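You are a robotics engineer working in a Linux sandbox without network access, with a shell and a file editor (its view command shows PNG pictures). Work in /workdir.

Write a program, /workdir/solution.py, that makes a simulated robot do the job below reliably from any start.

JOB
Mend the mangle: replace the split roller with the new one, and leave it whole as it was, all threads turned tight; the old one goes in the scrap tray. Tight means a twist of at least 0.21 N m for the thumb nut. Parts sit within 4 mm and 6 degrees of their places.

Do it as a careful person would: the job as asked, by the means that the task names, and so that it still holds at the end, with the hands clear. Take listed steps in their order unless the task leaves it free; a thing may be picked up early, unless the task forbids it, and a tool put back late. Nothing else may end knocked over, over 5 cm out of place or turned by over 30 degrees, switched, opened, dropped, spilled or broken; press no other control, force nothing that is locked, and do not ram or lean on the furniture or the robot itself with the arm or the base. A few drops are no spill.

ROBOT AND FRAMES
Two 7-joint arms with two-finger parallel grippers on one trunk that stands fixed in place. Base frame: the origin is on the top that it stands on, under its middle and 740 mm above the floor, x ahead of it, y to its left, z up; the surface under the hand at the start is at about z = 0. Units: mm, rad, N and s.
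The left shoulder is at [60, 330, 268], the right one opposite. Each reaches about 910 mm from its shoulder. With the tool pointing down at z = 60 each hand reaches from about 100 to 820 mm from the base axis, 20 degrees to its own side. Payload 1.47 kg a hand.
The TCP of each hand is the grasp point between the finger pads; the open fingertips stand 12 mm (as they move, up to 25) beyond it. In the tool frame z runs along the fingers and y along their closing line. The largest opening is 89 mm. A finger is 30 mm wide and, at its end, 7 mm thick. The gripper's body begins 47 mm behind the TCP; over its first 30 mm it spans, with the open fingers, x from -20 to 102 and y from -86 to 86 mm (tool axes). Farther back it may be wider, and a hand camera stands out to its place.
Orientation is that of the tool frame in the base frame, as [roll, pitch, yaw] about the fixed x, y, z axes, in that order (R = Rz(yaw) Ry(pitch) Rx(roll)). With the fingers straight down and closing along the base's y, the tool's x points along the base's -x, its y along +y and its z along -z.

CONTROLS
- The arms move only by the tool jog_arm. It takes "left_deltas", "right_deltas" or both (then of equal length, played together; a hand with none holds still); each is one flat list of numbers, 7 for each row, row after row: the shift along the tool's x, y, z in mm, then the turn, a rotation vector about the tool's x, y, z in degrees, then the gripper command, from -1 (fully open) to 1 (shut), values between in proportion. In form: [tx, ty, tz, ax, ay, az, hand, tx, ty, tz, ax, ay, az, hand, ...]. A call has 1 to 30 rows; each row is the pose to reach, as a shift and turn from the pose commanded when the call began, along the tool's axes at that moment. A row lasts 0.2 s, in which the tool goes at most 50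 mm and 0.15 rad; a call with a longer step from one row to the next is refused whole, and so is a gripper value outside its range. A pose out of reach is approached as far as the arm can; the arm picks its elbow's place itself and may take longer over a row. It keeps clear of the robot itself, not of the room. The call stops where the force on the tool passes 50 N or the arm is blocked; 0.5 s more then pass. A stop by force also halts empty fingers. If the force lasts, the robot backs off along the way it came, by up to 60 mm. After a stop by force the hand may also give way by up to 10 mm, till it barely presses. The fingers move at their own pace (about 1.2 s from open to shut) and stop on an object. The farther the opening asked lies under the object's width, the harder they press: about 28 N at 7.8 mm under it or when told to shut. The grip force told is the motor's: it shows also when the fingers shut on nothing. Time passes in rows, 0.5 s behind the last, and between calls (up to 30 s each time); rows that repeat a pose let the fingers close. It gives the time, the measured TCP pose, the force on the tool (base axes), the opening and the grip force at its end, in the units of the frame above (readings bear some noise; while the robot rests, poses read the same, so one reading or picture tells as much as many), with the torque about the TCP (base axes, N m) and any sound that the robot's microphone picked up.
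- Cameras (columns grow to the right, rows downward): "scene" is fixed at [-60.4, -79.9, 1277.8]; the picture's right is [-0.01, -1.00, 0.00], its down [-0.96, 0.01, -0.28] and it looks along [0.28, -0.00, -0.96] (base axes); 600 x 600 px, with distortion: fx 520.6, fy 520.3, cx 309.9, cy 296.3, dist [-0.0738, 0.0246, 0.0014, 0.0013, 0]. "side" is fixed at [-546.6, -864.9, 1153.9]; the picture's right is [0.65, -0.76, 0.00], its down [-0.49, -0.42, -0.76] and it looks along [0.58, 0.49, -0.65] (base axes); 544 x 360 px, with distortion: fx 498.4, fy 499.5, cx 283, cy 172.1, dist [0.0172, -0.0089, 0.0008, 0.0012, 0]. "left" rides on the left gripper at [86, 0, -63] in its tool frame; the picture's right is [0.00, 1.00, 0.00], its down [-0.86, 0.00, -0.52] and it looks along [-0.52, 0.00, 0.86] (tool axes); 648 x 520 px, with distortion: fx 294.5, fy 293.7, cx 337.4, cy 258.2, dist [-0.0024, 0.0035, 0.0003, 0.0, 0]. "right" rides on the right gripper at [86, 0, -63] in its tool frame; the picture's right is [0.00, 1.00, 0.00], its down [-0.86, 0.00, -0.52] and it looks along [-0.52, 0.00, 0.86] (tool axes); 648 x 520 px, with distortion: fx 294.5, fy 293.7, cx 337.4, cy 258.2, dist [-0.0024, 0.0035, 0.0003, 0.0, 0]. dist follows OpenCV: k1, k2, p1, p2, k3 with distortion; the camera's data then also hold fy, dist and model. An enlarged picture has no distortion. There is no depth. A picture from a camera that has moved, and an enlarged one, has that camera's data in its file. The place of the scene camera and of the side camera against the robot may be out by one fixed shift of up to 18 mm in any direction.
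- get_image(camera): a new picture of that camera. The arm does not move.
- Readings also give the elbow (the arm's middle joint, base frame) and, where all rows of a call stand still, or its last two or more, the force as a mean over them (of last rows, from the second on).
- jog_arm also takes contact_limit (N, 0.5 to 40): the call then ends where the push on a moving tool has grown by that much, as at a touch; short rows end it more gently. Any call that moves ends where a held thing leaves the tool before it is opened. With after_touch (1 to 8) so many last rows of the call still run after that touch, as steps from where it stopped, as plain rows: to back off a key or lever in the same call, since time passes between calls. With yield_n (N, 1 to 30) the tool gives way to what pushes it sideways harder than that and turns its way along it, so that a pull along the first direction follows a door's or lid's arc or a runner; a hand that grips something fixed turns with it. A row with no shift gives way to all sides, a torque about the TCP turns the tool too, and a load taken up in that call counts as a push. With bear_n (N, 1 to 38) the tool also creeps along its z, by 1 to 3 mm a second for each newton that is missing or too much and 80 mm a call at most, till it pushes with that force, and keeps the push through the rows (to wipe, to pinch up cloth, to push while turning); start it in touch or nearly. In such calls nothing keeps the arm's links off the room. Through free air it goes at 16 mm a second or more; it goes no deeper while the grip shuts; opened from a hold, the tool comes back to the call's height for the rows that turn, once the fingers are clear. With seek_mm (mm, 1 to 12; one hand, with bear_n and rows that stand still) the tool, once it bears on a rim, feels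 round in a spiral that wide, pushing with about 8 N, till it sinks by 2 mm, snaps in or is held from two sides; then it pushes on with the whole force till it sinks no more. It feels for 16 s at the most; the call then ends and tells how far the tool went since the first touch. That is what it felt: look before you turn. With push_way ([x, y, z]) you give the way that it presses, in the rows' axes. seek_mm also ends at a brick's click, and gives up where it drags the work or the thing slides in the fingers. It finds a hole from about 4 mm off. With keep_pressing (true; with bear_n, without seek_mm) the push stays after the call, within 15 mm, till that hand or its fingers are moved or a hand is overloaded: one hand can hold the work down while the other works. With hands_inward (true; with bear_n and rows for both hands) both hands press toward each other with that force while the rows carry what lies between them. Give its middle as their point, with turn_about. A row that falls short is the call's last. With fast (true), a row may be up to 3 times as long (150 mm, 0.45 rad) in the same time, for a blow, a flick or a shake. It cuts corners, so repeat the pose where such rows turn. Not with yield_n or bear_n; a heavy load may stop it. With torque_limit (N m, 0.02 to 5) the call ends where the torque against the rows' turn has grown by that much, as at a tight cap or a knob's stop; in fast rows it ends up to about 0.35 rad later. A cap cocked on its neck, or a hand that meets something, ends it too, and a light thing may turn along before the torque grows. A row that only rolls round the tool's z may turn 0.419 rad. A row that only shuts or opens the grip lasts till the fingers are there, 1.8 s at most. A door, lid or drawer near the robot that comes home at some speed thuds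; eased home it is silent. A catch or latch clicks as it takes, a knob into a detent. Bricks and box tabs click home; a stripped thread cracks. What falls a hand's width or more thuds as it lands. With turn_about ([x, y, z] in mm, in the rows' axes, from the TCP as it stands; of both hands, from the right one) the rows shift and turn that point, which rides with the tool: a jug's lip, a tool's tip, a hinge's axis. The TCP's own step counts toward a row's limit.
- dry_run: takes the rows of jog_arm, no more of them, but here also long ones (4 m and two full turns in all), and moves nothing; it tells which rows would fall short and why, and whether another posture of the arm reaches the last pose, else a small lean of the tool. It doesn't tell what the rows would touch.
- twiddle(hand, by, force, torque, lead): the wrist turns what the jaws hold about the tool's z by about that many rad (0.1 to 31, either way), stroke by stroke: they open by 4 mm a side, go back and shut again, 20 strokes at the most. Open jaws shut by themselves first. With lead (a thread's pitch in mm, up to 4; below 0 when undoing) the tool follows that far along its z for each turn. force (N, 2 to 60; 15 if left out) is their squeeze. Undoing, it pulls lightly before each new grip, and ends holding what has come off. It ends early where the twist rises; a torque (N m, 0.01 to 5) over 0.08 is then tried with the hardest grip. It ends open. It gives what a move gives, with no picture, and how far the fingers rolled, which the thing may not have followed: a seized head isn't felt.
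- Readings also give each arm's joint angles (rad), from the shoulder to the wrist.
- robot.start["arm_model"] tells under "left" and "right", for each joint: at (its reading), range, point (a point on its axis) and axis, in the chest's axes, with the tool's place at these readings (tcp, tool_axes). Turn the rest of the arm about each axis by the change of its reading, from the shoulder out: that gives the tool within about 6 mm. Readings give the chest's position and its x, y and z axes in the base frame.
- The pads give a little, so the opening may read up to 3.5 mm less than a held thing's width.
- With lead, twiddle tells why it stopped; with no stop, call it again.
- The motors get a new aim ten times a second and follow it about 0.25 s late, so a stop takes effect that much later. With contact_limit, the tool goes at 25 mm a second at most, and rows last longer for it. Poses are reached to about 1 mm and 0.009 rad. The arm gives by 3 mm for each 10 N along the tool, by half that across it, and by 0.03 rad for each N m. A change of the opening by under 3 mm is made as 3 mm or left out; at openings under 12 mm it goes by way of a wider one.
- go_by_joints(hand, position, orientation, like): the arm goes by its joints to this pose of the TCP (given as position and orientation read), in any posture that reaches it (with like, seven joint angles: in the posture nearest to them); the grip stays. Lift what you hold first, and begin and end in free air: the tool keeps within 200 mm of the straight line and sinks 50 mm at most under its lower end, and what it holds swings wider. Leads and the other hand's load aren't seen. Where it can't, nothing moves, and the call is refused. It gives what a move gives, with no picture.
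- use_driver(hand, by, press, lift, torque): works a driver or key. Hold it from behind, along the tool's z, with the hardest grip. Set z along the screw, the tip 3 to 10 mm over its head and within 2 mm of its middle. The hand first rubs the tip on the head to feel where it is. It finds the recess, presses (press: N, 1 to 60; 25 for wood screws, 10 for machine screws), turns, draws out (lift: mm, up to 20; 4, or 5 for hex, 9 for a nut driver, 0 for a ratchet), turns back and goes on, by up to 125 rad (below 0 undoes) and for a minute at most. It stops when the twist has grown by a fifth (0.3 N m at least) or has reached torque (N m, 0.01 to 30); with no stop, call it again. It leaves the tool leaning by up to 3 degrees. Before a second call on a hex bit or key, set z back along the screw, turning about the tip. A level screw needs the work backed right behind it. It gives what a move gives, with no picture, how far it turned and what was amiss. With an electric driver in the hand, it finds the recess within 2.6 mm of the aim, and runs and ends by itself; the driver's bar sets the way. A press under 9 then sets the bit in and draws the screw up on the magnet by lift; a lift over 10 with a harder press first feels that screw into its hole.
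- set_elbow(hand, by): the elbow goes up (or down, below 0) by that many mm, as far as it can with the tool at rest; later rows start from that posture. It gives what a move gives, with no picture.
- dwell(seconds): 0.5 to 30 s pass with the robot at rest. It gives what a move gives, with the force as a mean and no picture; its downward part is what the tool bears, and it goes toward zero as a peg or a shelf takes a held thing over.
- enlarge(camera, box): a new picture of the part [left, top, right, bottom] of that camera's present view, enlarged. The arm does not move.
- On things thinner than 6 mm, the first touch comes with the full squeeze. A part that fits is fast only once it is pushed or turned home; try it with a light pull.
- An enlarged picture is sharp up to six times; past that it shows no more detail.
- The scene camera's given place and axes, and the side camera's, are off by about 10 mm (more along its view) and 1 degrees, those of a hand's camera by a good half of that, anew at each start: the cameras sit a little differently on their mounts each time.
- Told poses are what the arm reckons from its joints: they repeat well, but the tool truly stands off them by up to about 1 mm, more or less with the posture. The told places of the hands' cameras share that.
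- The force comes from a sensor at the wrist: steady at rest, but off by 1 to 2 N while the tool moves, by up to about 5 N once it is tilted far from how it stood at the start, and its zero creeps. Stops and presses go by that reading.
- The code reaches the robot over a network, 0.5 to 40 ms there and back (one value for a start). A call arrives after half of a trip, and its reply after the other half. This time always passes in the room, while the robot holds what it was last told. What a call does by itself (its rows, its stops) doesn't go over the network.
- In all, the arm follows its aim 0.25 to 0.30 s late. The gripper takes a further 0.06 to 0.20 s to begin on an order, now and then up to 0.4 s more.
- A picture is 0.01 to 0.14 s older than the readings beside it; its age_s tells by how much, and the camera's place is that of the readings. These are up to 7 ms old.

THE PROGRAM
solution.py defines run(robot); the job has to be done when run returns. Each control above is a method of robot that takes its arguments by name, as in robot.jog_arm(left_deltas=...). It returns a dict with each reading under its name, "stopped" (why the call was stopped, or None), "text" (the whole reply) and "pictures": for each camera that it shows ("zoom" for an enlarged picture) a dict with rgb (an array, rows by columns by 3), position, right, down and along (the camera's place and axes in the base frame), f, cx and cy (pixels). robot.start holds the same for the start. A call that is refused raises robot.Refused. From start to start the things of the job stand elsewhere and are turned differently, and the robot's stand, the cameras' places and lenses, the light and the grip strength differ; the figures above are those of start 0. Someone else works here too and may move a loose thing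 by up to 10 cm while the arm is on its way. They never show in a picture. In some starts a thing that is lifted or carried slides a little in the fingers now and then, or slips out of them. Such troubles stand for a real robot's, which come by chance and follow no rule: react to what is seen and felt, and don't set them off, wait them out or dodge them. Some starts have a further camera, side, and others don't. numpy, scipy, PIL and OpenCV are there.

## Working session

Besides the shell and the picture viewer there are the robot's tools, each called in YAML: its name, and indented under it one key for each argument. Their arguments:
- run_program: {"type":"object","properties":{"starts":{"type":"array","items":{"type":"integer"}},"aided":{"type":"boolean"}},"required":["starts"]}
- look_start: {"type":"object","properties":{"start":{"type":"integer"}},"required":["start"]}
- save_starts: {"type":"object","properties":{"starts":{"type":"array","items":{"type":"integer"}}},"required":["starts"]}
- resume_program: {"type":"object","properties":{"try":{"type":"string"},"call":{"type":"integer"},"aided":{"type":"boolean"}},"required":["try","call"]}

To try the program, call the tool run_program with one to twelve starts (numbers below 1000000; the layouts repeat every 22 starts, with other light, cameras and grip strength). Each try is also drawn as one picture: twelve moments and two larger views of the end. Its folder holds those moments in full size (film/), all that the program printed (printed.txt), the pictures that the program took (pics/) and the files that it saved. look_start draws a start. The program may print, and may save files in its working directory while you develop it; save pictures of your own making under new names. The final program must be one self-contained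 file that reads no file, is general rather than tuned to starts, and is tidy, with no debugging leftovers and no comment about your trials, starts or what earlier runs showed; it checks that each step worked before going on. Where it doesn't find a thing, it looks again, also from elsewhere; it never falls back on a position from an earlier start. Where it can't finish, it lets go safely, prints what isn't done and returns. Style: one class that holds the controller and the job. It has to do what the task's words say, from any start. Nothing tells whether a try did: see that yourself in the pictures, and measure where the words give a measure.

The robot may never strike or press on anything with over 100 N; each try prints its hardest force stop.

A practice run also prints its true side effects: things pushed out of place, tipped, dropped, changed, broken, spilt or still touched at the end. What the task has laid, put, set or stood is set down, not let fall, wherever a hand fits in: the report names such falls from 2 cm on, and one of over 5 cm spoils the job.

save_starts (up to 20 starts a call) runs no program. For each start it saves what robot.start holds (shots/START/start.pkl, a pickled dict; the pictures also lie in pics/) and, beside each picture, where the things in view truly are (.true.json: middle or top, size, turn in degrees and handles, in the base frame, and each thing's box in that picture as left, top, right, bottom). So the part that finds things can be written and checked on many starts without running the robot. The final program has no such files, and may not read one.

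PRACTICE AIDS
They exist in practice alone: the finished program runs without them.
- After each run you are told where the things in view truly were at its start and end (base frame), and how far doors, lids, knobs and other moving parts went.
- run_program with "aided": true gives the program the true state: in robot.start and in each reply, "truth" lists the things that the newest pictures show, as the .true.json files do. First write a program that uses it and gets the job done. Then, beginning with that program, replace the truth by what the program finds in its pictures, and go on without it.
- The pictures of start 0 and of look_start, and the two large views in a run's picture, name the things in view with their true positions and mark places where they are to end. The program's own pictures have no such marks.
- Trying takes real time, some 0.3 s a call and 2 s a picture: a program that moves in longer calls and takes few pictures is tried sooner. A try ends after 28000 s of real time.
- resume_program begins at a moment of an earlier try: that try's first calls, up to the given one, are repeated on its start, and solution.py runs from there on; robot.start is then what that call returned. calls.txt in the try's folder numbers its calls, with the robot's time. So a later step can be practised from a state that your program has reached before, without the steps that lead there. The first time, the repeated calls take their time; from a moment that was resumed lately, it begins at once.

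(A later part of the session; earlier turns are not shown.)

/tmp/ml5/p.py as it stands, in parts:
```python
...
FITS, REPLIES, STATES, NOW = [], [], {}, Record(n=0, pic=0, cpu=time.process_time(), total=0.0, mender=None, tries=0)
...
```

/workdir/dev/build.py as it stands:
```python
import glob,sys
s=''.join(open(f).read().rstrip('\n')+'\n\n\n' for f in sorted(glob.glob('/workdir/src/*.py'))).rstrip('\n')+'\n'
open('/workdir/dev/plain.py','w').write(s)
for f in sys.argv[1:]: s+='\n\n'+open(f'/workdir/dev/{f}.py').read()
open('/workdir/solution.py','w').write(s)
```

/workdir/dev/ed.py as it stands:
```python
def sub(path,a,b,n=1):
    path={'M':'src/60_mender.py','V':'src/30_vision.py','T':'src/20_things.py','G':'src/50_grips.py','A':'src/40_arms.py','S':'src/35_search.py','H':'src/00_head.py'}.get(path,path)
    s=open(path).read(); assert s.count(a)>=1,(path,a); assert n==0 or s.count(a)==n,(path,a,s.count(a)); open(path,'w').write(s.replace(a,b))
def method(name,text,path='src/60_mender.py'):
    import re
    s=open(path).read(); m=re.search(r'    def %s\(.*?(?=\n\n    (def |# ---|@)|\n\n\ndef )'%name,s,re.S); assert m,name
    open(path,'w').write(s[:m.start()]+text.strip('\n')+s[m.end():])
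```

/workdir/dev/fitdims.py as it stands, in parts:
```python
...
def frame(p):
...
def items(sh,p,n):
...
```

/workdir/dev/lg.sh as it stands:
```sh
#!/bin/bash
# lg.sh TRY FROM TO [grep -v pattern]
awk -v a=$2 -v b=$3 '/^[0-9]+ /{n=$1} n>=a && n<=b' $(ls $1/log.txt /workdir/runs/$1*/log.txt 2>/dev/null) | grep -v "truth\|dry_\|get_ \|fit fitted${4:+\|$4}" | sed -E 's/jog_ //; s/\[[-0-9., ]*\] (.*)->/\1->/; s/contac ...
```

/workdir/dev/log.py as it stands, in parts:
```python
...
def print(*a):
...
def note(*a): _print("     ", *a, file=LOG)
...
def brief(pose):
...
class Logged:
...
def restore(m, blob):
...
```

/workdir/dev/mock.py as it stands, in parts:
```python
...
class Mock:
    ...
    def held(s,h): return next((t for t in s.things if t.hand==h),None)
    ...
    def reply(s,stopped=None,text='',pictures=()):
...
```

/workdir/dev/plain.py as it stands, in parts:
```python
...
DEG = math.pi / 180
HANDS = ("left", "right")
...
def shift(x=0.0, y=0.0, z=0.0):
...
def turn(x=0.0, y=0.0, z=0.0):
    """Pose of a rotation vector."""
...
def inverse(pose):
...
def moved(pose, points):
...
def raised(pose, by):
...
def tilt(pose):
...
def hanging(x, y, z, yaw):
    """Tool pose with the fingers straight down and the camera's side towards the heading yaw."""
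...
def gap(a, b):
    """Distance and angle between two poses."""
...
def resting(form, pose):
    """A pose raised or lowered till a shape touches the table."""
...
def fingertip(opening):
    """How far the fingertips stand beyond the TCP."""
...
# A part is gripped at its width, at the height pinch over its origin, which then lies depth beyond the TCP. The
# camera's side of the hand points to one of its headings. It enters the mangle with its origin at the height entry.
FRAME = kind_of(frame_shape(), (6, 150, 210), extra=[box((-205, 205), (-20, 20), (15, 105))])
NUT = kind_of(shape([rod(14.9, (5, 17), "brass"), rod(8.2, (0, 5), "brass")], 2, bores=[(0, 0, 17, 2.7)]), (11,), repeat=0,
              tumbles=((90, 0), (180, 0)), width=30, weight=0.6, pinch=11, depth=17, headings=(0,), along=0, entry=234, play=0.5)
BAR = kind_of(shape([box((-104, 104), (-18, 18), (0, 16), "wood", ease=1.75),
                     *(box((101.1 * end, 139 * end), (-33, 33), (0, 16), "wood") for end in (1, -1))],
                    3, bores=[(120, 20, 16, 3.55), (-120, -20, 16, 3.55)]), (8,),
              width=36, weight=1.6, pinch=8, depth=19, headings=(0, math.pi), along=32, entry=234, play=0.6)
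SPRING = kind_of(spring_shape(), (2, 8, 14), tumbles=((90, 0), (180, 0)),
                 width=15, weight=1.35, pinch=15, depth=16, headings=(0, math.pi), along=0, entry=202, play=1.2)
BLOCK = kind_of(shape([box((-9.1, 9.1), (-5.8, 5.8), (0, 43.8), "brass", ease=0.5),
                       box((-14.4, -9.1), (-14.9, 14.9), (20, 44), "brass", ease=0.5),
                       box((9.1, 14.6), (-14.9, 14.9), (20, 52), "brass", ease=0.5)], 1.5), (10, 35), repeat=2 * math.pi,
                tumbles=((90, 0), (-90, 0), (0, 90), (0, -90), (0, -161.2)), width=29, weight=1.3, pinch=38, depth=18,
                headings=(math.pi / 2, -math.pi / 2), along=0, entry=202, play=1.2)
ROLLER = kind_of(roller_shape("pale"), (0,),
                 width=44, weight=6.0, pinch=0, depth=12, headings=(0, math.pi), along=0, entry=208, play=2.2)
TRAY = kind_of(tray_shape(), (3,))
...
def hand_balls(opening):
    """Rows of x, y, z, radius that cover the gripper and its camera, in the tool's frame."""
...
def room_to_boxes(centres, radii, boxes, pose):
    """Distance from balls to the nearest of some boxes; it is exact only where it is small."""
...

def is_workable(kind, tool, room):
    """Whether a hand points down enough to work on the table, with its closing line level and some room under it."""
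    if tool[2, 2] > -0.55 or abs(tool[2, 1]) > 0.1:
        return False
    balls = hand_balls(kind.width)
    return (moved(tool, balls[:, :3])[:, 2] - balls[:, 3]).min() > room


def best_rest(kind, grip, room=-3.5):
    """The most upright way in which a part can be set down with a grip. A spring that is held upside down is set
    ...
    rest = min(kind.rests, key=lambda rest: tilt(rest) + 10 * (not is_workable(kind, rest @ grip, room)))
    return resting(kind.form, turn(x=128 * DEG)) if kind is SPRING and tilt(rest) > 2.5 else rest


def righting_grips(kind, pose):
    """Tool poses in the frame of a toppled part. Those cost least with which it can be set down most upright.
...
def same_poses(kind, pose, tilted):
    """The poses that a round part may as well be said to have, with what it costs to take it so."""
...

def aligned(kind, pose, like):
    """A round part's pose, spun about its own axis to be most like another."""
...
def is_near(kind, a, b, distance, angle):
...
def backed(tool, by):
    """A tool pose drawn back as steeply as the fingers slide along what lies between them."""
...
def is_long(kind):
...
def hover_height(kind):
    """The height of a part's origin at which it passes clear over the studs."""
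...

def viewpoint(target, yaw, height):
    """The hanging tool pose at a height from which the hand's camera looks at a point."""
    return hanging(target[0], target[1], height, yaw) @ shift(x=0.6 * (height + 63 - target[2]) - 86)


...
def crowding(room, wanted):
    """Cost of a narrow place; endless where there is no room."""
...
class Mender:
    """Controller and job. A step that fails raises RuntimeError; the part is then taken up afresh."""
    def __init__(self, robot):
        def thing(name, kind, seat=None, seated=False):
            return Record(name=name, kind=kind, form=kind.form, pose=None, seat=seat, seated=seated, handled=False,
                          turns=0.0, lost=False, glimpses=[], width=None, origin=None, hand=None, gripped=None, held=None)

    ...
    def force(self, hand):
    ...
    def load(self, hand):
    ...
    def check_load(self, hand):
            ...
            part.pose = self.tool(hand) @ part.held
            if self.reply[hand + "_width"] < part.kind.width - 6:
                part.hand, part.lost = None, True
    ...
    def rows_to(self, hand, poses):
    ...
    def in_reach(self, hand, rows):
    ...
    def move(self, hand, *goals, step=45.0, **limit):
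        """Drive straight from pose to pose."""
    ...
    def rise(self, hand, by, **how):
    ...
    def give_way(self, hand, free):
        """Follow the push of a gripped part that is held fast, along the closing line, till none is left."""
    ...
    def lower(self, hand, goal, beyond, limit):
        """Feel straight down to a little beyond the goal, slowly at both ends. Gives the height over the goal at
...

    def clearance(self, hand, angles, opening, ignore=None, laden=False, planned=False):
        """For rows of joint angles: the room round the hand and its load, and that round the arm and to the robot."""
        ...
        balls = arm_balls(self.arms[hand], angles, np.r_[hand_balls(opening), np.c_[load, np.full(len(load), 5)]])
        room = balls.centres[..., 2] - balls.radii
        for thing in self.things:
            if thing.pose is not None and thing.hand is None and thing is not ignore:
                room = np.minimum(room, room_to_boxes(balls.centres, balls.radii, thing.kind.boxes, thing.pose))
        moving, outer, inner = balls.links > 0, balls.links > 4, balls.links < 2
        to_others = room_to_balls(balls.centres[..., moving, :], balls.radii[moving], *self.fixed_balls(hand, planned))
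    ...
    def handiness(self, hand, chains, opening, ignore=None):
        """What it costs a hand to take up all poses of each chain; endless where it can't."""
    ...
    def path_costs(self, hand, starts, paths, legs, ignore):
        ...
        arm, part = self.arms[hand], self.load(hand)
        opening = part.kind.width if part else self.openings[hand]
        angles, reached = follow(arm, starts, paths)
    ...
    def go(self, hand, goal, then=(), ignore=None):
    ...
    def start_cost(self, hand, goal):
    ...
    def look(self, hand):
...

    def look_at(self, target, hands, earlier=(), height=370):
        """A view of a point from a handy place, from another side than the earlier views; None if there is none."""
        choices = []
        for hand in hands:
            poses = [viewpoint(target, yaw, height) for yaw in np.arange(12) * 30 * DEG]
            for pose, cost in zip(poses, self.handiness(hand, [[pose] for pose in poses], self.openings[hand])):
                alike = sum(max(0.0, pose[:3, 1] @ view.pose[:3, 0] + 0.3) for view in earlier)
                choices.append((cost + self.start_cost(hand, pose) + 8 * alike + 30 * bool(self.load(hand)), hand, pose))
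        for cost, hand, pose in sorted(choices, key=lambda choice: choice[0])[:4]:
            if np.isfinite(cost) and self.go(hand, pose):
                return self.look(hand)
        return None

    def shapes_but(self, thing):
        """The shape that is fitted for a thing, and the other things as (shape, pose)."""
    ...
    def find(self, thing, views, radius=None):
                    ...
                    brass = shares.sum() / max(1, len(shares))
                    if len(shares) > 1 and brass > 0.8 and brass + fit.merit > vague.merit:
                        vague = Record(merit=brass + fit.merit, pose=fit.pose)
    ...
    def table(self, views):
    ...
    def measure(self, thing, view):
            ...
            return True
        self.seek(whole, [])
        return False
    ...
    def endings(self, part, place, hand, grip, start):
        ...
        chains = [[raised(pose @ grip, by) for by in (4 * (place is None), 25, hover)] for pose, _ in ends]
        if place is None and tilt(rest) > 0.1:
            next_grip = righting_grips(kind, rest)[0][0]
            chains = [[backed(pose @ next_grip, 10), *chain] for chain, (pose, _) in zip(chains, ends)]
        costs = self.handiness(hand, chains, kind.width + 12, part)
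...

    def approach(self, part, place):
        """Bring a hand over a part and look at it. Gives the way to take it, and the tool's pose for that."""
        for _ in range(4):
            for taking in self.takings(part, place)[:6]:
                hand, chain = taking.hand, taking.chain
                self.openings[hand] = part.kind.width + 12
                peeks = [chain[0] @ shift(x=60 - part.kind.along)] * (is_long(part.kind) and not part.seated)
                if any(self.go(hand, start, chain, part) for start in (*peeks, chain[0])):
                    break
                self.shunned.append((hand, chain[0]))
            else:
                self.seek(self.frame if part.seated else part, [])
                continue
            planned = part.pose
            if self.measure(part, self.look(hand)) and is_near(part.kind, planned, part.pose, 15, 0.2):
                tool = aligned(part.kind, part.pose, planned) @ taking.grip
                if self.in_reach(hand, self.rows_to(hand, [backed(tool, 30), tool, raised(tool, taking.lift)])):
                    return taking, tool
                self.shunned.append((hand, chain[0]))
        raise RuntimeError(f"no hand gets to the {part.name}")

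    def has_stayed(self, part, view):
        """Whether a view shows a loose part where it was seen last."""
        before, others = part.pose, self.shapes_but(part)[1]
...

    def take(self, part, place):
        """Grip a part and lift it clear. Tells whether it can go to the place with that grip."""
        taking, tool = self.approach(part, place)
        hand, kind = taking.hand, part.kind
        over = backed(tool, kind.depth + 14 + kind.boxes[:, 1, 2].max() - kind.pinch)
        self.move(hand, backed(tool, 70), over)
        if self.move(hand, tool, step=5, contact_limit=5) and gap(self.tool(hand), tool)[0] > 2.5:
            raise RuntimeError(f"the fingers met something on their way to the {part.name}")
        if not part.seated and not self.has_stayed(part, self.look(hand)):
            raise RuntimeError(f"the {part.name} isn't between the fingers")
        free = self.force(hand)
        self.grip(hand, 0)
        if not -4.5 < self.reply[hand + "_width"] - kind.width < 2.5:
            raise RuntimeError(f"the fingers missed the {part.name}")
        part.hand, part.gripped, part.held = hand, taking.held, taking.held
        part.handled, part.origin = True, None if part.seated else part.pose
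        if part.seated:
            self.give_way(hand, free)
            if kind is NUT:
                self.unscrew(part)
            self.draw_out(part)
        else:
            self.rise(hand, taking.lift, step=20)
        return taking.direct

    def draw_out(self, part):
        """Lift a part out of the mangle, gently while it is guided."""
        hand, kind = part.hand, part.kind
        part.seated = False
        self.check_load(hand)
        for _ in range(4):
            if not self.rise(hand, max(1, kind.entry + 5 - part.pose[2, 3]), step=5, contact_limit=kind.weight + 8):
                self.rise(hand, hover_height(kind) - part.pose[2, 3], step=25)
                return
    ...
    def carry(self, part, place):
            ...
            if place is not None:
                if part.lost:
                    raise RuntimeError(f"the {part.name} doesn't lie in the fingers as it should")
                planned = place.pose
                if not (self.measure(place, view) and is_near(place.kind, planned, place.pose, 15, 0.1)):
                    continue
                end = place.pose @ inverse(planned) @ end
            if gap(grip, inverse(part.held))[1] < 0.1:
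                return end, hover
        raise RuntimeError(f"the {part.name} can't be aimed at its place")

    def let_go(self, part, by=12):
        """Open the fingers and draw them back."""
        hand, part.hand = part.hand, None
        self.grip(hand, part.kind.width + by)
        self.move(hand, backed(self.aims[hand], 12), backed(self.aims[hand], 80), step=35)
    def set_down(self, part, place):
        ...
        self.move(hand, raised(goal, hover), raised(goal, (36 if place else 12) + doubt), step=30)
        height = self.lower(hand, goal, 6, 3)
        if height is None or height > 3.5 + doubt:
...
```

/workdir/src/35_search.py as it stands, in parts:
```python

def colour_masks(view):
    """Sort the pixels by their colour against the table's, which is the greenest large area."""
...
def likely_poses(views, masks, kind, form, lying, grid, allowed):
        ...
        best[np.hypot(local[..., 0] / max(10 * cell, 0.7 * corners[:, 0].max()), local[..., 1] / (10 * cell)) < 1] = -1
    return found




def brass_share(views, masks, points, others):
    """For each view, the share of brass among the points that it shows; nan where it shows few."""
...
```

```bash
cd /workdir && rm -rf /tmp/src_bak7 && cp -r src /tmp/src_bak7 && cat > /tmp/e6.py <<'E'
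import sys; sys.path.insert(0,'dev')
from ed import *
sub('S','def colour_masks(view):','# --------------------------------------------------------------------------------------------- search\n\ndef colour_masks(view):')
sub('S','    return found\n\n\n\n\ndef brass_share','    return found\n\n\ndef brass_share')
s=open('src/35_search.py').read(); open('src/35_search.py','w').write(s.strip('\n')+'\n\n\n')
# grips
sub('G','''def is_workable(kind, tool, room):
    """Whether a hand points down enough to work on the table, with its closing line level and some room under it."""
    if tool[2, 2] > -0.55 or abs(tool[2, 1]) > 0.1:
        return False
    balls = hand_balls(kind.width)
    return (moved(tool, balls[:, :3])[:, 2] - balls[:, 3]).min() > room
''','''def room_under(kind, tool):
    balls = hand_balls(kind.width)
    return (moved(tool, balls[:, :3])[:, 2] - balls[:, 3]).min()


def is_workable(kind, tool, room):
    """Whether a hand points down enough to work on the table, with its closing line level and some room under it."""
    return tool[2, 2] < -0.55 and abs(tool[2, 1]) < 0.1 and room_under(kind, tool) > room
''')
sub('G','''    return resting(kind.form, turn(x=128 * DEG)) if kind is SPRING and tilt(rest) > 2.5 else rest
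''','''    edge = resting(kind.form, turn(x=128 * DEG))
    return edge if kind is SPRING and tilt(rest) > 2.5 and room_under(kind, edge @ grip) > 0 else rest


def is_toppled(kind, pose):
    return len(kind.rests) > 1 and tilt(pose) > 0.5
''')
sub('G','''def aligned(kind, pose, like):''','''def hold_of(tool, grip, cost, width, direct, spare=12):
    """A way to grip a part: the tool's pose for it, and that in the part's frame once it is held. With a direct
    one the part may go straight to its place."""
    return Record(tool=tool, grip=grip, cost=cost, width=width, opening=width + spare, direct=direct)


def proper_holds(kind, pose, tilted):
    if is_toppled(kind, pose):
        return [hold_of(pose @ grip, grip, cost, kind.width, kind is SPRING and tilt(pose) < 2.5)
                for grip, cost in righting_grips(kind, pose) if not tilted]
    return [hold_of(same @ grip, grip, cost + extra, kind.width, True)
            for grip, cost in grips_of(kind, tilted) for same, extra in same_poses(kind, pose, tilted)]


def rough_holds(kind, pose, spare):
    """Holds that do to fetch a part out of a tight place: across any pair of its faces, off its middle, with the
    fingertips alone, or askew so that the fingers turn the part as they close."""
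    holds, centre = [], shift(*kind.middle)
    leans = [turn(*way * 0.3) for way in np.r_[np.eye(3), -np.eye(3)]] if kind is BLOCK else []
    leans += [turn(x=0.2), turn(x=-0.2)] * (kind is BAR or kind is SPRING)
    poses = same_poses(kind, pose, True) + [(pose @ centre @ lean @ inverse(centre), 5) for lean in leans]
    facings = [turn(*np.radians(closing)) @ turn(y=pitch) @ turn(z=yaw)
               for closing, pitch, yaw in itertools.product(kind.closings, np.arange(24) * 15 * DEG, (0, math.pi))]
    for (same, extra), facing in itertools.product(poses, facings):
        lean = math.pi - tilt(same @ facing)
        if lean > 0.8 or is_long(kind) and abs(facing[0, 2]) > 0.3:
            continue
        points = moved(inverse(same @ centre @ facing) @ pose, kind.form.points)
        for offset in np.arange(-2, 3) * kind.offset:
            across, deep = points[np.abs(points[:, 0] - offset) < 15, 1:].T
            for tip, cost in (((deep.min() + deep.max()) / 2 + 3, 4), (deep.max() - 3, 0)):
                tip = min(tip, deep.min() + 30)
                low, high = across[deep < tip].min(initial=99), across[deep < tip].max(initial=-99)
                tool = same @ centre @ facing @ shift(offset, (low + high) / 2, tip - fingertip(np.clip(high - low, 0, 89)))
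                if 5 < high - low < 65:
                    cost += extra + 8 * lean + 3 * abs(offset) / kind.offset
                    holds.append(hold_of(tool, inverse(same) @ tool, cost, 2 * math.ceil((high - low) / 2), kind is ROLLER, spare))
    return holds


def aligned(kind, pose, like):''')
sub('G','''def viewpoint(target, yaw, height):
    """The hanging tool pose at a height from which the hand's camera looks at a point."""
    return hanging(target[0], target[1], height, yaw) @ shift(x=0.6 * (height + 63 - target[2]) - 86)
''','''def viewpoint(target, yaw, height, slant):
    """The hanging tool pose at a height from which the hand's camera sees a point, slant times as far ahead as below."""
    return hanging(target[0], target[1], height, yaw) @ shift(x=slant * (height + 63 - target[2]) - 86)
''')
# kinds
sub('T','''width=30, weight=0.6, pinch=11, depth=17, headings=(0,), along=0, entry=234, play=0.5)''',
'''width=30, weight=0.6, pinch=11, depth=17, headings=(0,), along=0, entry=234, play=0.5,
              closings=((0, 0), (90, 0)), offset=5)''')
sub('T','''along=32, entry=234, play=0.6)''','''along=32, entry=234, play=0.6,
              closings=((0, 0),), offset=30)''')
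sub('T','''along=0, entry=202, play=1.2)
BLOCK''','''along=0, entry=202, play=1.2,
                 closings=((0, 0), (90, 0)), offset=28)
BLOCK''')
sub('T','''along=0, entry=202, play=1.2)
ROLLER''','''along=0, entry=202, play=1.2,
                closings=((0, 0), (90, 0), (0, 0, 90)), offset=8)
ROLLER''')
sub('T','''along=0, entry=208, play=2.2)''','''along=0, entry=208, play=2.2,
                 closings=((0, 0),), offset=18)''')
sub('T','''with its origin at the height entry.
''','''with its origin at the height entry.
# Rough holds lie up to twice the offset beside its middle, and close along its y after each of the turns in closings.
''')
# mender
sub('M','''            if self.reply[hand + "_width"] < part.kind.width - 6:''','''            if self.reply[hand + "_width"] < 0.45 * part.width:''')
sub('M','''    def clearance(self, hand, angles, opening, ignore=None, laden=False, planned=False):''','''    def room_round(self, centres, radii, ignore):
        """How far balls are from the table and the things."""
        room = centres[..., 2] - radii
        for thing in self.things:
            if thing.pose is not None and thing.hand is None and thing is not ignore:
                room = np.minimum(room, room_to_boxes(centres, radii, thing.kind.boxes, thing.pose))
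        return room

    def clearance(self, hand, angles, opening, ignore=None, laden=False, planned=False):''')
sub('M','''        room = balls.centres[..., 2] - balls.radii
        for thing in self.things:
            if thing.pose is not None and thing.hand is None and thing is not ignore:
                room = np.minimum(room, room_to_boxes(balls.centres, balls.radii, thing.kind.boxes, thing.pose))
''','''        room = self.room_round(balls.centres, balls.radii, ignore)
''')
sub('M','opening = part.kind.width if part else self.openings[hand]','opening = part.width if part else self.openings[hand]')
method('look_at','''
    def look_at(self, target, hands, earlier=(), height=370):
        """A view of a point from a handy place, from another side than the earlier views; None if there is none."""
        choices = []
        for hand, (slant, extra) in itertools.product(hands, ((0.6, 0), (1.2, 25))):
            poses = [viewpoint(target, yaw, height - 4 * extra, slant) for yaw in np.arange(12) * 30 * DEG]
            for pose, cost in zip(poses, self.handiness(hand, [[pose] for pose in poses], self.openings[hand])):
                alike = sum(max(0.0, pose[:3, 1] @ view.pose[:3, 0] + 0.3) for view in earlier)
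                choices.append((cost + extra + self.start_cost(hand, pose) + 8 * alike + 30 * bool(self.load(hand)), hand, pose))
        for cost, hand, pose in sorted(choices, key=lambda choice: choice[0])[:6]:
            if np.isfinite(cost) and self.go(hand, pose):
                return self.look(hand)
        return None
''')
sub('M','brass + fit.merit > vague.merit:','brass + fit.merit > vague.merit + 0.08:')
method('seek','''
    def seek(self, thing, views=()):
        """Find a thing in the views, or else from other sides of its last place and from all over the table. Gives the
        views that this took."""
        views = list(views)
        if views and self.find(thing, views):
            return views
        near = [] if thing.pose is None else [(thing.pose[:3, 3] * (1, 1, 0), 340, 260)] * 3
        top = [] if thing.seat is None or not thing.handled else [(moved(self.frame.pose, (0, 0, 150)), 370, None)] * 2
        spots = ((420, 0), (330, -380), (330, 380), (150, 0), (750, 0), (100, -560), (100, 560))
        for target, height, radius in (*near, *top, *(((*spot, 0), 430, None) for spot in spots)):
            view = self.look_at(target, HANDS, views[-(3 if radius else 1):], height)
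            views += [view] * (view is not None)
            if view and self.find(thing, views, radius):
                return views
        raise RuntimeError(f"the {thing.name} isn't to be seen")
''')
sub('M','self.seek(whole, [])','self.seek(whole)')
sub('M','''        if place is None and tilt(rest) > 0.1:
            next_grip = righting_grips(kind, rest)[0][0]
            chains =''','''        for next_grip, _ in righting_grips(kind, rest)[:1] if place is None and is_toppled(kind, rest) else ():
            chains =''')
method('takings','''
    def holds_on(self, part, stage):
        """The holds on a part for which the fingers have room: plain ones at stage 0, tilted ones at 1, rough ones at 2."""
        kind = part.kind
        if stage < 2:
            holds = [] if part.glimpses else proper_holds(kind, part.pose, stage == 1)
        else:
            holds = [] if part.seated else rough_holds(kind, part.pose, 20 if part.glimpses else 8)
        if part.seated or not holds:
            return holds
        checks = [((hold.tool, hold.width), (hold.tool, hold.opening), (backed(hold.tool, 80), hold.opening)) for hold in holds]
        balls = {opening: hand_balls(opening) for hold in holds for opening in (hold.width, hold.opening)}
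        centres = np.array([[moved(tool, balls[opening][:, :3]) for tool, opening in check] for check in checks])
        rooms = (self.room_round(centres, hand_balls(0)[:, 3], part).min(2) - (-1, 0.5, 7)).min(1)
        holds = [hold for hold, room in zip(holds, rooms) if room > 0]
        if stage == 2:
            for hold, room in zip(holds, rooms[rooms > 0]):
                hold.cost += 20 + 2 * crowding(room, 4)
            holds = [hold for hold in sorted(holds, key=lambda hold: hold.cost)[:400]
                     if is_workable(kind, best_rest(kind, hold.grip) @ hold.grip, -3.5)]
        return holds

    def takings(self, part, place, rough):
        """The ways to take a part, best first. Those that aren't direct can only bring it to the table. Rough holds are
        considered if there are no others, or if they are asked for."""
        kind, found = part.kind, []
        lift = hover_height(kind) - part.seat[2, 3] if part.seated else 60
        for stage in range(3):
            if any(taking.direct and taking.cost < 55 for taking in found) or stage == 2 and found and not rough:
                break
            holds = self.holds_on(part, stage)
            chains = np.array([[backed(hold.tool, 80), backed(hold.tool, 25), hold.tool, raised(hold.tool, lift)] for hold in holds])
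            for hand in HANDS:
                costs, onward = np.array([hold.cost for hold in holds], float), {}
                for opening in {hold.opening for hold in holds}:
                    chosen = [hold.opening == opening for hold in holds]
                    costs[chosen] += self.handiness(hand, chains[chosen], opening, part)
                if kind is NUT and (part.seated or place is self.frame and stage < 2 and not is_toppled(kind, part.pose)):
                    costs += self.turning_cost(part, hand)
                for number in np.argsort(costs)[:min(16, np.isfinite(costs).sum())]:
                    hold, chain = holds[number], list(chains[number])
                    key = hold.grip.tobytes()
                    if key not in onward:
                        ends = self.endings(part, place, hand, hold.grip, chain[-1]) if hold.direct else []
                        onward[key] = (ends or self.endings(part, None, hand, hold.grip, chain[-1]), bool(ends))
                    ends, direct = onward[key]
                    if ends:
                        cost = costs[number] + self.start_cost(hand, chain[0]) + ends[0][0] + 55 * (not direct)
                        found.append(Record(cost=cost, hand=hand, hold=hold, chain=chain, lift=lift, direct=direct))
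        return sorted(found, key=lambda taking: taking.cost)
''')
method('approach','''
    def approach(self, part, place):
        """Bring a hand over a part and look at it. Gives the way to take it, and the tool's pose for that."""
        for _ in range(5):
            for taking in self.takings(part, place, part.misses > 1)[:6]:
                hand, chain = taking.hand, taking.chain
                self.openings[hand] = taking.hold.opening
                peeks = [chain[0] @ shift(x=60 - part.kind.along)] * (is_long(part.kind) and not part.seated)
                if any(self.go(hand, start, chain, part) for start in (*peeks, chain[0])):
                    break
                self.shunned.append((hand, chain[0]))
            else:
                part.misses += 1
                self.review(part, self.seek(self.frame if part.seated else part))
                continue
            planned, view = part.pose, self.look(hand)
            if self.measure(part, view) and is_near(part.kind, planned, part.pose, 15, 0.2):
                tool = aligned(part.kind, part.pose, planned) @ inverse(planned) @ taking.hold.tool
                if self.in_reach(hand, self.rows_to(hand, [backed(tool, 30), tool, raised(tool, taking.lift)])):
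                    return taking, tool
                self.shunned.append((hand, chain[0]))
        raise RuntimeError(f"no hand gets to the {part.name}")
''')
method('take','''
    def take(self, part, place):
        """Grip a part and lift it clear. Tells whether it can go to the place with that grip."""
        taking, tool = self.approach(part, place)
        hand, hold, kind = taking.hand, taking.hold, part.kind
        over = backed(tool, kind.depth + 14 + kind.boxes[:, 1, 2].max() - kind.pinch)
        self.move(hand, backed(tool, 70), over)
        if self.move(hand, tool, step=5, contact_limit=5) and gap(self.tool(hand), tool)[0] > 2.5:
            self.missed(part, taking, f"the fingers met something on their way to the {part.name}")
        if not part.seated and not part.glimpses and not self.has_stayed(part, self.look(hand)):
            raise RuntimeError(f"the {part.name} isn't between the fingers")
        free = self.force(hand)
        self.grip(hand, 0)
        width, proper = self.reply[hand + "_width"], hold.opening == kind.width + 12 and hold.width == kind.width
        if not (-4.5 < width - kind.width < 2.5 if proper else width > 0.4 * hold.width):
            self.missed(part, taking, f"the fingers missed the {part.name}")
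        part.hand, part.width, part.gripped, part.held = hand, width, inverse(hold.grip), inverse(hold.grip)
        part.handled, part.misses, part.glimpses, part.origin = True, 0, [], None if part.seated else part.pose
        if part.seated:
            self.give_way(hand, free)
            if kind is NUT:
                self.unscrew(part)
            self.draw_out(part)
        else:
            self.rise(hand, taking.lift, step=20)
        return taking.direct

    def missed(self, part, taking, why):
        """Give up a try at gripping a part; from the second on, another way is taken."""
        part.misses += 1
        self.shunned += [(taking.hand, taking.chain[0])] * (part.misses > 1)
        raise RuntimeError(why)
''')
sub('M','glimpses=[], width=None,','glimpses=[], misses=0, width=None,')
sub('M','self.grip(hand, part.kind.width + by)','self.grip(hand, max(part.width, part.kind.width) + by)')
sub('M','height = self.lower(hand, goal, 6, 3)','height = self.lower(hand, goal, 6 + doubt / 2, 3)')
sub('M','''        if part.lost:
            self.seek(part, [])
''','''        if part.lost:
            self.review(part, self.seek(part))

    def review(self, part, views):
        """Measure again what stands loose round a part, since that may have been pushed."""
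        points = moved(part.pose, part.kind.outposts)
        for thing in self.things:
            loose = not (thing is part or thing is self.frame or thing is self.leaflet or thing.seated or thing.hand)
            if loose and room_to_boxes(points, np.zeros(len(points)), thing.kind.boxes, thing.pose).min() < 150:
                self.find(thing, views, 150)
''')
E
python3 /tmp/e6.py && python3 dev/build.py && cat > dev/t20.py <<'E'
import sys,warnings,time; warnings.simplefilter('ignore'); sys.path.insert(0,'/workdir/dev')
from t19 import *
def plan(run,c0,name,place=None,most=10):
    m,part,views=case(run,c0,name,most=most)
    for t in m.things:
        t.__dict__.setdefault('misses',0); t.__dict__.setdefault('glimpses',[]); t.__dict__.setdefault('width',None)
    before=[t.pose for t in m.things]; t0=time.time(); m.review(part,views)
    print('   review %.1fs'%(time.time()-t0),[(t.name,P.gap(b,t.pose)[0].round(1)) for t,b in zip(m.things,before) if b is not None and P.gap(b,t.pose)[0]>2.5])
    t0=time.time(); print('   holds',[len(m.holds_on(part,s)) for s in range(3)],'%.1fs'%(time.time()-t0))
    t0=time.time(); tk=m.takings(part,m.tray if part is m.old else m.frame,False)
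    print('   takings',len(tk),'%.1fs'%(time.time()-t0),[(k.hand,round(k.cost),k.direct,k.hold.width,brief(k.hold.tool)) for k in tk[:2]])
    return m,part,tk
if __name__=='__main__':
    for c in CASES[:9]+CASES[11:12]: plan(*c)
E
OMP_NUM_THREADS=1 python3 dev/t20.py 2>&1 | cut -c1-220
```

```text
124 161 split 1 views True (376.5 87.3 22.5 | 0.0 -0.7 93.8) mid [376.  87.  23.] rest False vague False truth ([376.0, 85.0, 22.0], -87.0) 1.4s
   review 2.0s [('first thumb nut', np.float64(46.2)), ('first bearing block', np.float64(43.8))]
   holds [0, 150, 374] 0.1s
   takings 32 1.8s [('left', 10, True, 44, '(373.2 87.0 34.1 | 164.0 -0.7 93.8)'), ('left', 10, True, 44, '(378.9 51.3 34.1 | 180.0 -0.7 93.8)')]
125 164 second bear 1 views True (336.7 -357.9 14.6 | -123.7 90.0 0.0) mid [ 322. -336.   14.] rest True vague False truth ([322.0, -337.0, 15.0], 135.0) 1.7s
   review 0.3s [('roller rest', np.float64(4.2))]
   holds [24, 0, 253] 0.4s
   takings 22 2.0s [('right', 88, False, 29, '(318.3 -330.3 34.5 | 180.0 5.0 -56.3)'), ('right', 89, False, 29, '(321.0 -334.4 34.1 | 180.0 5.0 -56.3)')]
127 135 first bear 2 views True (433.6 264.5 26.6 | 174.2 75.4 -99.9) mid [435. 290.  20.] rest False vague False truth ([435.0, 290.0, 20.0], -92.0) 3.0s
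   review 4.9s []
   holds [70, 0, 383] 0.3s
   takings 24 2.9s [('left', 65, False, 29, '(435.1 282.9 30.5 | -177.7 -50.5 83.9)'), ('left', 68, False, 29, '(435.0 281.0 32.1 | -177.7 -50.5 83.9)')]
128 140 first bear 1 views True (371.3 178.1 14.9 | -90.0 -0.0 -134.9) mid [390. 160.  15.] rest True vague False truth ([390.0, 160.0, 15.0], -135.0) 1.6s
   review 0.4s [('scrap tray', np.float64(3.7))]
   holds [10, 0, 262] 0.3s
   takings 20 1.7s [('right', 68, False, 29, '(407.2 142.5 31.9 | -180.0 -55.0 135.1)'), ('right', 69, False, 29, '(409.2 140.4 27.8 | -180.0 -55.0 135.1)')]
129 310 top bar 1 views True (268.2 -47.2 7.5 | 13.6 -0.3 110.2) mid [270. -47.  15.] rest False vague False truth ([270.0, -46.0, 17.0], -70.0) 0.8s
   review 0.8s []
   holds [2, 14, 58] 0.0s
   takings 4 0.0s [('right', 4, True, 36, '(263.1 -15.1 33.9 | -166.4 -0.3 110.2)'), ('right', 7, True, 36, '(285.2 -75.1 33.5 | 166.4 0.3 -69.8)')]
130 50 first thumb 5 views True (225.2 116.3 217.2 | 0.6 -0.6 -51.0) mid [225. 116. 226.] rest False vague False truth ([224.0, 116.0, 227.0], -28.0) 1.5s
   review 0.0s []
   holds [12, 84, 398] 0.4s
   takings 23 0.1s [('left', 15, True, 30, '(224.8 116.3 245.2 | 179.4 -0.6 39.0)'), ('left', 15, True, 30, '(224.8 116.3 245.2 | 179.1 -0.2 69.0)')]
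133 120 leaf spring 1 views True (427.8 140.8 7.5 | 90.0 -0.0 -99.9) mid [417. 143.   7.] rest True vague False truth ([418.0, 142.0, 8.0], -100.0) 0.5s
   review 0.5s []
   holds [0, 0, 44] 0.0s
   takings 32 2.6s [('left', 85, False, 12, '(407.4 116.0 29.5 | 180.0 -0.0 -99.9)'), ('left', 88, False, 12, '(407.4 116.0 29.5 | -180.0 0.0 80.1)')]
135 163 split 1 views True (362.9 361.9 25.8 | 0.0 1.1 -161.5) mid [363. 362.  26.] rest False vague False truth ([361.0, 360.0, 22.0], 18.0) 0.2s
   review 4.0s [('scrap tray', np.float64(10.8)), ('first bearing block', np.float64(97.3))]
   holds [0, 135, 192] 0.1s
   takings 32 1.4s [('left', 5, True, 44, '(363.2 360.3 37.6 | -172.0 -1.1 18.5)'), ('left', 6, True, 44, '(363.7 358.7 37.3 | -164.0 -1.1 18.5)')]
126 117 leaf spring 1 views True (505.9 -7.4 8.1 | 89.7 1.1 -164.8) mid [503.   3.   8.] rest False vague False truth ([502.0, 2.0, 8.0], 15.0) 2.3s
   review 1.3s []
   holds [8, 0, 54] 0.0s
   takings 14 0.2s [('left', 6, True, 15, '(501.6 6.9 27.7 | -179.7 -1.1 15.2)'), ('left', 7, True, 15, '(495.8 5.3 30.4 | -179.6 -16.1 15.1)')]
123 50 first thumb 4 views True (674.3 -170.6 15.2 | -90.0 -69.3 -29.9) mid [ 679. -163.   15.] rest False vague False truth ([678.0, -161.0, 18.0], 151.0) 1.1s
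   review 0.0s []
   holds [0, 0, 0] 0.3s
   takings 0 0.3s []
```

```bash
cd /workdir && cat > /tmp/e7.py <<'E'
import sys; sys.path.insert(0,'dev')
from ed import *
sub('G','''def hold_of(tool, grip, cost, width, direct, spare=12):
    """A way to grip a part: the tool's pose for it, and that in the part's frame once it is held. With a direct
    one the part may go straight to its place."""
    return Record(tool=tool, grip=grip, cost=cost, width=width, opening=width + spare, direct=direct)


def proper_holds(kind, pose, tilted):
    if is_toppled(kind, pose):
        return [hold_of(pose @ grip, grip, cost, kind.width, kind is SPRING and tilt(pose) < 2.5)
                for grip, cost in righting_grips(kind, pose) if not tilted]
    return [hold_of(same @ grip, grip, cost + extra, kind.width, True)
            for grip, cost in grips_of(kind, tilted) for same, extra in same_poses(kind, pose, tilted)]
''','''def proper_holds(kind, pose, tilted):
    """Ways to grip a part: the tool's pose for each, and as its grip that pose in the frame of the held part. With a
    direct one the part may go straight to its place."""
    if is_toppled(kind, pose):
        grips, poses = [] if tilted else righting_grips(kind, pose), [(pose, 0)]
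    else:
        grips, poses = grips_of(kind, tilted), same_poses(kind, pose, tilted)
    direct = not is_toppled(kind, pose) or kind is SPRING and tilt(pose) < 2.5
    return [Record(tool=same @ grip, grip=grip, cost=cost + extra, width=kind.width, opening=kind.width + 12, direct=direct, rough=False)
            for grip, cost in grips for same, extra in poses]
''')
sub('G','''                tool = same @ centre @ facing @ shift(offset, (low + high) / 2, tip - fingertip(np.clip(high - low, 0, 89)))
                if 5 < high - low < 65:
                    cost += extra + 8 * lean + 3 * abs(offset) / kind.offset
                    holds.append(hold_of(tool, inverse(same) @ tool, cost, 2 * math.ceil((high - low) / 2), kind is ROLLER, spare))
''','''                width = 2 * round((high - low) / 2)
                if 5 < width < 65:
                    grip = centre @ facing @ shift(offset, (low + high) / 2, tip - fingertip(width))
                    holds.append(Record(tool=same @ grip, grip=grip, cost=cost + extra + 8 * lean + 3 * abs(offset) / kind.offset,
                                        width=width, opening=width + spare, direct=kind is ROLLER, rough=True))
''')
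sub('M','''        width, proper = self.reply[hand + "_width"], hold.opening == kind.width + 12 and hold.width == kind.width
        if not (-4.5 < width - kind.width < 2.5 if proper else width > 0.4 * hold.width):''','''        width = self.reply[hand + "_width"]
        if not (width > 0.4 * hold.width if hold.rough else -4.5 < width - hold.width < 2.5):''')
sub('M','20 if part.glimpses else 8)','20 if part.glimpses else 9)')
E
python3 /tmp/e7.py && python3 dev/build.py && cat > /tmp/q.py <<'E'
import sys; sys.path.insert(0,'/workdir/dev')
from t20 import *
r=load('022_start135'); keys=[k[0] for k in sorted(r.files) if k[0]>163][:1]
m0=mender_at(r,keys[0]-1); print([(t.name,brief(t.pose)) for t in m0.things if 'block' in t.name])
m,part,tk=plan(*CASES[7])
print([(t.name,brief(t.pose)) for t in m.things if 'block' in t.name])
print([(x['name'],x.get('centre',x.get('top')),x.get('yaw')) for x in r.replies[keys[0]-r.first]['truth']], keys)
E
OMP_NUM_THREADS=1 python3 /tmp/q.py 2>&1 | cut -c1-900
```

```text
[('first bearing block', '(352.0 276.0 0.0 | 0.0 0.0 111.8)'), ('second bearing block', '(352.0 -132.0 0.0 | 0.0 0.0 -98.3)')]
135 163 split 1 views True (362.9 361.9 25.8 | 0.0 1.1 -161.5) mid [363. 362.  26.] rest False vague False truth ([361.0, 360.0, 22.0], 18.0) 0.2s
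   review 3.8s [('scrap tray', np.float64(10.8)), ('first bearing block', np.float64(97.3))]
   holds [0, 135, 192] 0.1s
   takings 32 1.3s [('left', 5, True, 44, '(363.2 360.3 37.6 | -172.0 -1.1 18.5)'), ('left', 6, True, 44, '(363.7 358.7 37.3 | -164.0 -1.1 18.5)')]
[('first bearing block', '(365.9 191.5 46.1 | 180.0 -18.8 -89.5)'), ('second bearing block', '(352.0 -132.0 0.0 | 0.0 0.0 -98.3)')]
[('mangle frame', [190.0, 4.0, 117.0], -98.0), ('crank roller', [185.0, -26.0, 64.0], -98.0), ('new roller', [300.0, -300.0, 34.0], 0.0), ('bearing block', [366.0, 183.0, 21.0], -89.0), ('bearing block', [353.0, -133.0, 26.0], -98.0), ('leaf spring', [569.0, 445.0, 11.0], -98.0), ('top bar', [498.0, 179.0, 8.0], -68.0), ('thumb nut', [399.0, 85.0, 9.0], -93.0), ('thumb nut', [376.0, -35.0, 9.0], -75.0), ('split roller', [361.0, 360.0, 22.0], 18.0), ('scrap', [304.0, 422.0, 4.0], -72.0), ('scrap tray', [304.0, 422.0, 15.0], -72.0)] [169]
```

```bash
cd /workdir && sed -n 1,30p dev/rec.py | cut -c1-220; cat dev/build.py; grep -n "FORCED\|slipped" runs/022_start135/log.txt runs/022_start124/log.txt runs/022_start128/log.txt| cut -c1-150; sed -n 160,168p runs/022_start135/calls.txt | cut -c1-150; W=150 dev/lg.sh 022_start135 161 165
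```

```text
import sys,pickle,glob,json,numpy as np,cv2
sys.path.insert(0,'/workdir/dev')
from plain import *
from util import loadpic
np.set_printoptions(precision=2,suppress=True,linewidth=200)
def load(name):
    d=glob.glob(f'/workdir/runs/{name}*')[0]; r=Record(**pickle.load(open(d+'/record.pkl','rb'))); r.dir=d
    first=r.replies[0].get('first',0)
    files=sorted((f for f in glob.glob(d+'/pics/*.png') if not f.split('/')[-1].startswith('000')),key=lambda f:int(f.split('/')[-1].split('_')[0]))
    calls=[i+first for i,x in enumerate(r.replies) if x.get('name') in('get_image','enlarge')]
    files=files[len(files)-len(calls):]
    r.files={(c,r.replies[c-first]['kw']['camera']):f for c,f in zip(calls,files)}
    for h in HANDS: r.files[0,h]=f'{d}/pics/000_{h}.png'
    r.first=first
    return r
def tool_of(x,h):
    p=shift(*x[h+'_position']); p[:3,:3]=Rotation.from_euler('xyz',x[h+'_orientation']).as_matrix(); return p
def reading(r,c):
    c-=r.first
    while 'left_position' not in r.replies[c]: c-=1
    return r.replies[c]
def overlay(r,f,scale=1.5,crop=False,k=0):
    c,h,pose,px,out=f['views'][k]; v=view_of(loadpic(r.files[c,h]))
    im=cv2.resize(v.rgb,None,fx=scale,fy=scale,interpolation=cv2.INTER_CUBIC)
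    for q,o in zip(px,out): cv2.circle(im,tuple(int(v) for v in np.rint(((q+0.5)*scale-0.5)*16)),12,(255,0,0) if o else (255,0,255),-1,cv2.LINE_AA,4)
    if crop and len(px):
        a=np.maximum((px.min(0)-25)*scale,0).astype(int); b=((px.max(0)+25)*scale).astype(int); im=im[a[1]:b[1],a[0]:b[0]].copy()
    cv2.putText(im,'%d %s %s %.2f n%d'%(c,f['name'],f['who'][-8:],f['share'],f['count']),(3,14),0,0.5,(255,255,0),1)
    return im
def sheet(ims,cols,path='/workdir/pics/m.png'):
import glob,sys
s=''.join(open(f).read().rstrip('\n')+'\n\n\n' for f in sorted(glob.glob('/workdir/src/*.py'))).rstrip('\n')+'\n'
open('/workdir/dev/plain.py','w').write(s)
for f in sys.argv[1:]: s+='\n\n'+open(f'/workdir/dev/{f}.py').read()
open('/workdir/solution.py','w').write(s)
runs/022_start135/log.txt:244:##### FORCED SLIP split roller [307.1, 412.9, 121.4] 0.0
runs/022_start135/log.txt:246:##### Trying again: the split roller has slipped out of the fingers.
runs/022_start124/log.txt:237:##### FORCED SLIP split roller [342.0, 178.0, 265.6] 0.0
runs/022_start124/log.txt:239:##### Trying again: the split roller has slipped out of the fingers.
runs/022_start128/log.txt:200:##### FORCED SLIP first bearing block [280.0, 85.3, 211.9] 0.0
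runs/022_start128/log.txt:202:##### Trying again: the first bearing block has slipped out of the fingers.
160 319.7 s dry_run
161 323.7 s jog_arm
162 323.7 s get_image
163 325.7 s jog_arm
164 327.3 s jog_arm
165 329.1 s jog_arm
166 329.1 s dry_run
167 330.3 s jog_arm
168 330.4 s dry_run
161 t324 L carry>go 17r -> [365.1,354.5,167.6] (-0.0 0.1 18.8) F[0.2,0.3,-5.6] T[-0.04,0.02,0.0] w43.5 
 fit measure_load ROLLER [162] (365.2 354.5 155.4 | 0.0 0.1 -161.3) moved [-0.07 0.03 -0.19] [-0. 0.2 -0.09] share 0.99 n 94
 fit measure_load ROLLER [162] (364.2 354.1 155.3 | 0.0 0.2 -161.3) moved [ 0.95 0.03 -0.29] [-0. 0.3 -0.08] share 0.97 n 95
 fit measure_load ROLLER [162] (364.3 354.2 155.3 | 0.0 0.2 -161.3) moved [ 0.81 0.03 -0.29] [-0. 0.32 -0.08] share 0.98 n 95
 find scrap tray True 150 [162] (307.7 413.2 0.0 | 0.0 0.0 18.5) was (307.4 414.3 0.0 | 0.0 0.0 18.9) shares [0.73,0.72,0.62]
##### FORCED SLIP split roller [307.1,412.9,121.4] 0.0
163 t327 L set_down>move 7r -> [307.1,412.9,121.4] (-0.0 0.1 18.8) F[0.13,0.11,0.08] T[0.0,0.01,-0.01] w0.0 the held thing left the tool
##### Trying again: the split roller has slipped out of the fingers.
164 t329 L back_off>grip 1r -> [307.1,412.9,121.4] (-0.0 0.1 18.8) F[0.12,0.12,0.09] T[-0.02,0.0,-0.01] w55.7 
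```

```bash
cd /workdir && dev/sweep.sh A "0 1 2 4 6 7 10 12 13 16 19 21" 2>&1 | cut -c1-160
```

```text
== start 0: bad [] notes 0 sim 581 cpu 21 calls 347 pics 53 real 37 expo 165 high 0 J 0
== start 2: bad [] notes 0 sim 584 cpu 20 calls 341 pics 53 real 35 expo 190 high 4 J 0
   !! call 181 t 318 right link 6 hits new by 1.6
   !! call 181 t 319 right link 6 hits new by 1.9
== start 6: bad [] notes 2 sim 582 cpu 20 calls 350 pics 53 real 35 expo 156 high 0 J 0
   !! call 179 t 320 right link 6 hits new by 1.9
   !! call 179 t 320 right link 6 hits new by 1.8
== start 10: bad [] notes 2 sim 577 cpu 19 calls 341 pics 53 real 33 expo 157 high 0 J 0
== start 13: bad [] notes 0 sim 583 cpu 17 calls 345 pics 53 real 31 expo 180 high 0 J 0
== start 19: bad [] notes 0 sim 577 cpu 17 calls 345 pics 53 real 30 expo 160 high 0 J 0
== start 1: bad [] notes 0 sim 575 cpu 22 calls 344 pics 53 real 37 expo 206 high 12 J 1
== start 4: bad [] notes 0 sim 584 cpu 20 calls 340 pics 53 real 35 expo 162 high 0 J 0
== start 7: bad [] notes 0 sim 577 cpu 17 calls 340 pics 53 real 31 expo 197 high 0 J 0
   !! call 195 t 331 left link 6 hits new by 1.7
== start 12: bad [] notes 1 sim 613 cpu 20 calls 368 pics 53 real 34 expo 160 high 0 J 0
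   !! call 362 t 616 left fell short
    362 Trying again: the left arm fell short of its way.
== start 16: bad [] notes 1 sim 752 cpu 21 calls 418 pics 57 real 38 expo 165 high 0 J 0
== start 21: bad [] notes 0 sim 598 cpu 19 calls 352 pics 53 real 33 expo 219 high 7 J 1
```

```bash
cd /workdir && cat > dev/mkresume.py <<'E'
"""mkresume.py TRY:CALL ... ; prints the real call numbers to resume at"""
import sys,pickle,base64,zlib,glob,re
D={}
for a in sys.argv[1:]:
    name,n=a.split(':'); n=int(n); d=glob.glob(f'/workdir/runs/{name}*')[0]
    rec=pickle.load(open(d+'/record.pkl','rb')); first=rec['replies'][0].get('first',0)
    start={k:v for k,v in rec['replies'][0].items() if k in('arm_model','chest position','chest axes')}
    rep=rec['replies'][n-first]; t=rep['t']
    real=[int(l.split()[0]) for l in open(d+'/calls.txt') if l[0].isdigit() and abs(float(l.split()[1])-t)<0.06 and rep['name'] in l]
    D[t]=(n,start,rec['states'][n]); print(d.split('/')[-1],n,'-> real',real,'t',t)
blob=base64.b64encode(zlib.compress(pickle.dumps(D))).decode()
open('/workdir/dev/state.py','w').write(f'''import base64, zlib
def run(robot):
    D = pickle.loads(zlib.decompress(base64.b64decode("{blob}")))
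    NOW.n, start, blob = D[min(D, key=lambda t: abs(t - robot.start["t"]))]
    try:
        r = Logged(robot); r.start = {{**start, **robot.start, 'pictures': {{h: dict(position=[0,0,0],right=[1,0,0],down=[0,1,0],along=[0,0,1]) for h in HANDS}}}}; REPLIES[0].update(start, first=NOW.n)
        NOW.mender = Mender(r); restore(NOW.mender, blob)
        for t in NOW.mender.things: t.width = t.width or getattr(t.kind, "width", None)
        body(NOW.mender)
    except Exception:
        note(traceback.format_exc()); print("ABORT", traceback.format_exc().splitlines()[-1])
    finally:
        print("cpu %.0f t %s" % (NOW.total, NOW.mender.reply.get("t")))
        pickle.dump(dict(fits=FITS, replies=REPLIES, states=STATES), open("record.pkl", "wb"))
''')
E
cat > dev/e5.py <<'E'
def body(m):
    part = next((t for t in m.things if t.lost or t.hand), m.new)
    m.back_off(part)
    m.bring(part, m.tray if part is m.old else m.frame); print("OK", part.name)
    m.finish()
E
python3 dev/mkresume.py 022_start124:161 022_start128:140 022_start129:310 022_start133:120 022_start135:163 022_start127:135 022_start130:50 && python3 dev/build.py log state e5; W=120 dev/lg.sh 022_start126 200 210 | head -20
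```

```text
022_start124 161 -> real [162] t 316.5
022_start128 140 -> real [141] t 274.4
022_start129 310 -> real [316] t 499.5
022_start133 120 -> real [120] t 258.1
022_start135 163 -> real [164] t 327.3
022_start127 135 -> real [136] t 291.1
022_start130 50 -> real [51] t 125.4
201 t377 R carry>go 11r -> [221.5,76.5,168.2] (0.3 0.1 84.9) F[0.2,-0.1,-5.7] T[0.02,0.02,0.01] w43.6 
 fit measure_load ROLLER [202] (221.3 76.4 156.4 | 0.3 0.1 84.8) moved [-0.14 0.08 0.17] [ 0. 0.03 -0.1 ] share 0.79 n 1
 fit measure_load ROLLER [202] (221.3 76.3 156.4 | 0.3 0.2 84.7) moved [-0.16 0.09 0.24] [-0.01 0.09 -0.11] share 0.79 n
 fit measure_load ROLLER [202] (221.3 76.3 156.4 | 0.3 0.2 84.8) moved [-0.16 0.09 0.25] [-0.01 0.09 -0.11] share 0.79 n
 find scrap tray True 150 [202] (142.2 45.6 0.0 | 0.0 0.0 85.2) was (143.4 49.1 0.0 | 0.0 0.0 84.9) shares [0.73,0.67,0.
203 t379 cpu0.5 R set_down>move 7r -> [142.2,45.7,74.0] (-0.0 0.0 85.4) F[-0.2,0.0,-5.3] T[0.0,-0.03,0.01] w43.6 
204 t383 R set_down>lower 19r {'cl': 3} -> [142.3,45.6,38.1] (0.0 0.1 85.3) F[-0.1,0.0,-5.6] T[-0.01,-0.01,0.01] w43.6 S
205 t384 R let_go>grip 1r -> [142.3,46.1,37.9] (0.0 0.1 85.3) F[0.05,-0.18,-1.18] T[-0.01,0.01,0.0] w56.0 
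206 t386 R let_go>move 3r -> [142.1,45.6,117.6] (-0.0 -0.1 85.4) F[-0.1,0.1,-0.3] T[-0.01,-0.02,0.0] w56.0 
 find split roller True 150 [207] (141.9 46.6 25.6 | -0.0 -0.1 85.3) was (142.2 45.6 26.0 | 0.0 0.0 85.2) shares [0.9]
##### Done: scrap the split roller.
209 t390 R look_at>go 12r -> [238.8,104.9,430.6] (-0.1 -0.1 150.1) F[-0.1,-0.3,0.0] T[0.04,-0.01,0.01] w56.0 
 find new roller False None [210] was (860.0 57.2 26.5 | -0.0 1.6 87.9) shares [0.5,0.39,0.29]
```

```bash
cd /workdir && python3 dev/mkresume.py 022_start124:161 022_start128:140 022_start129:310 022_start133:120 022_start135:163 022_start127:135 022_start130:50 022_start126:206 | tail -1 && python3 dev/build.py log state e5
```

```text
022_start126 206 -> real [208] t 385.6
```

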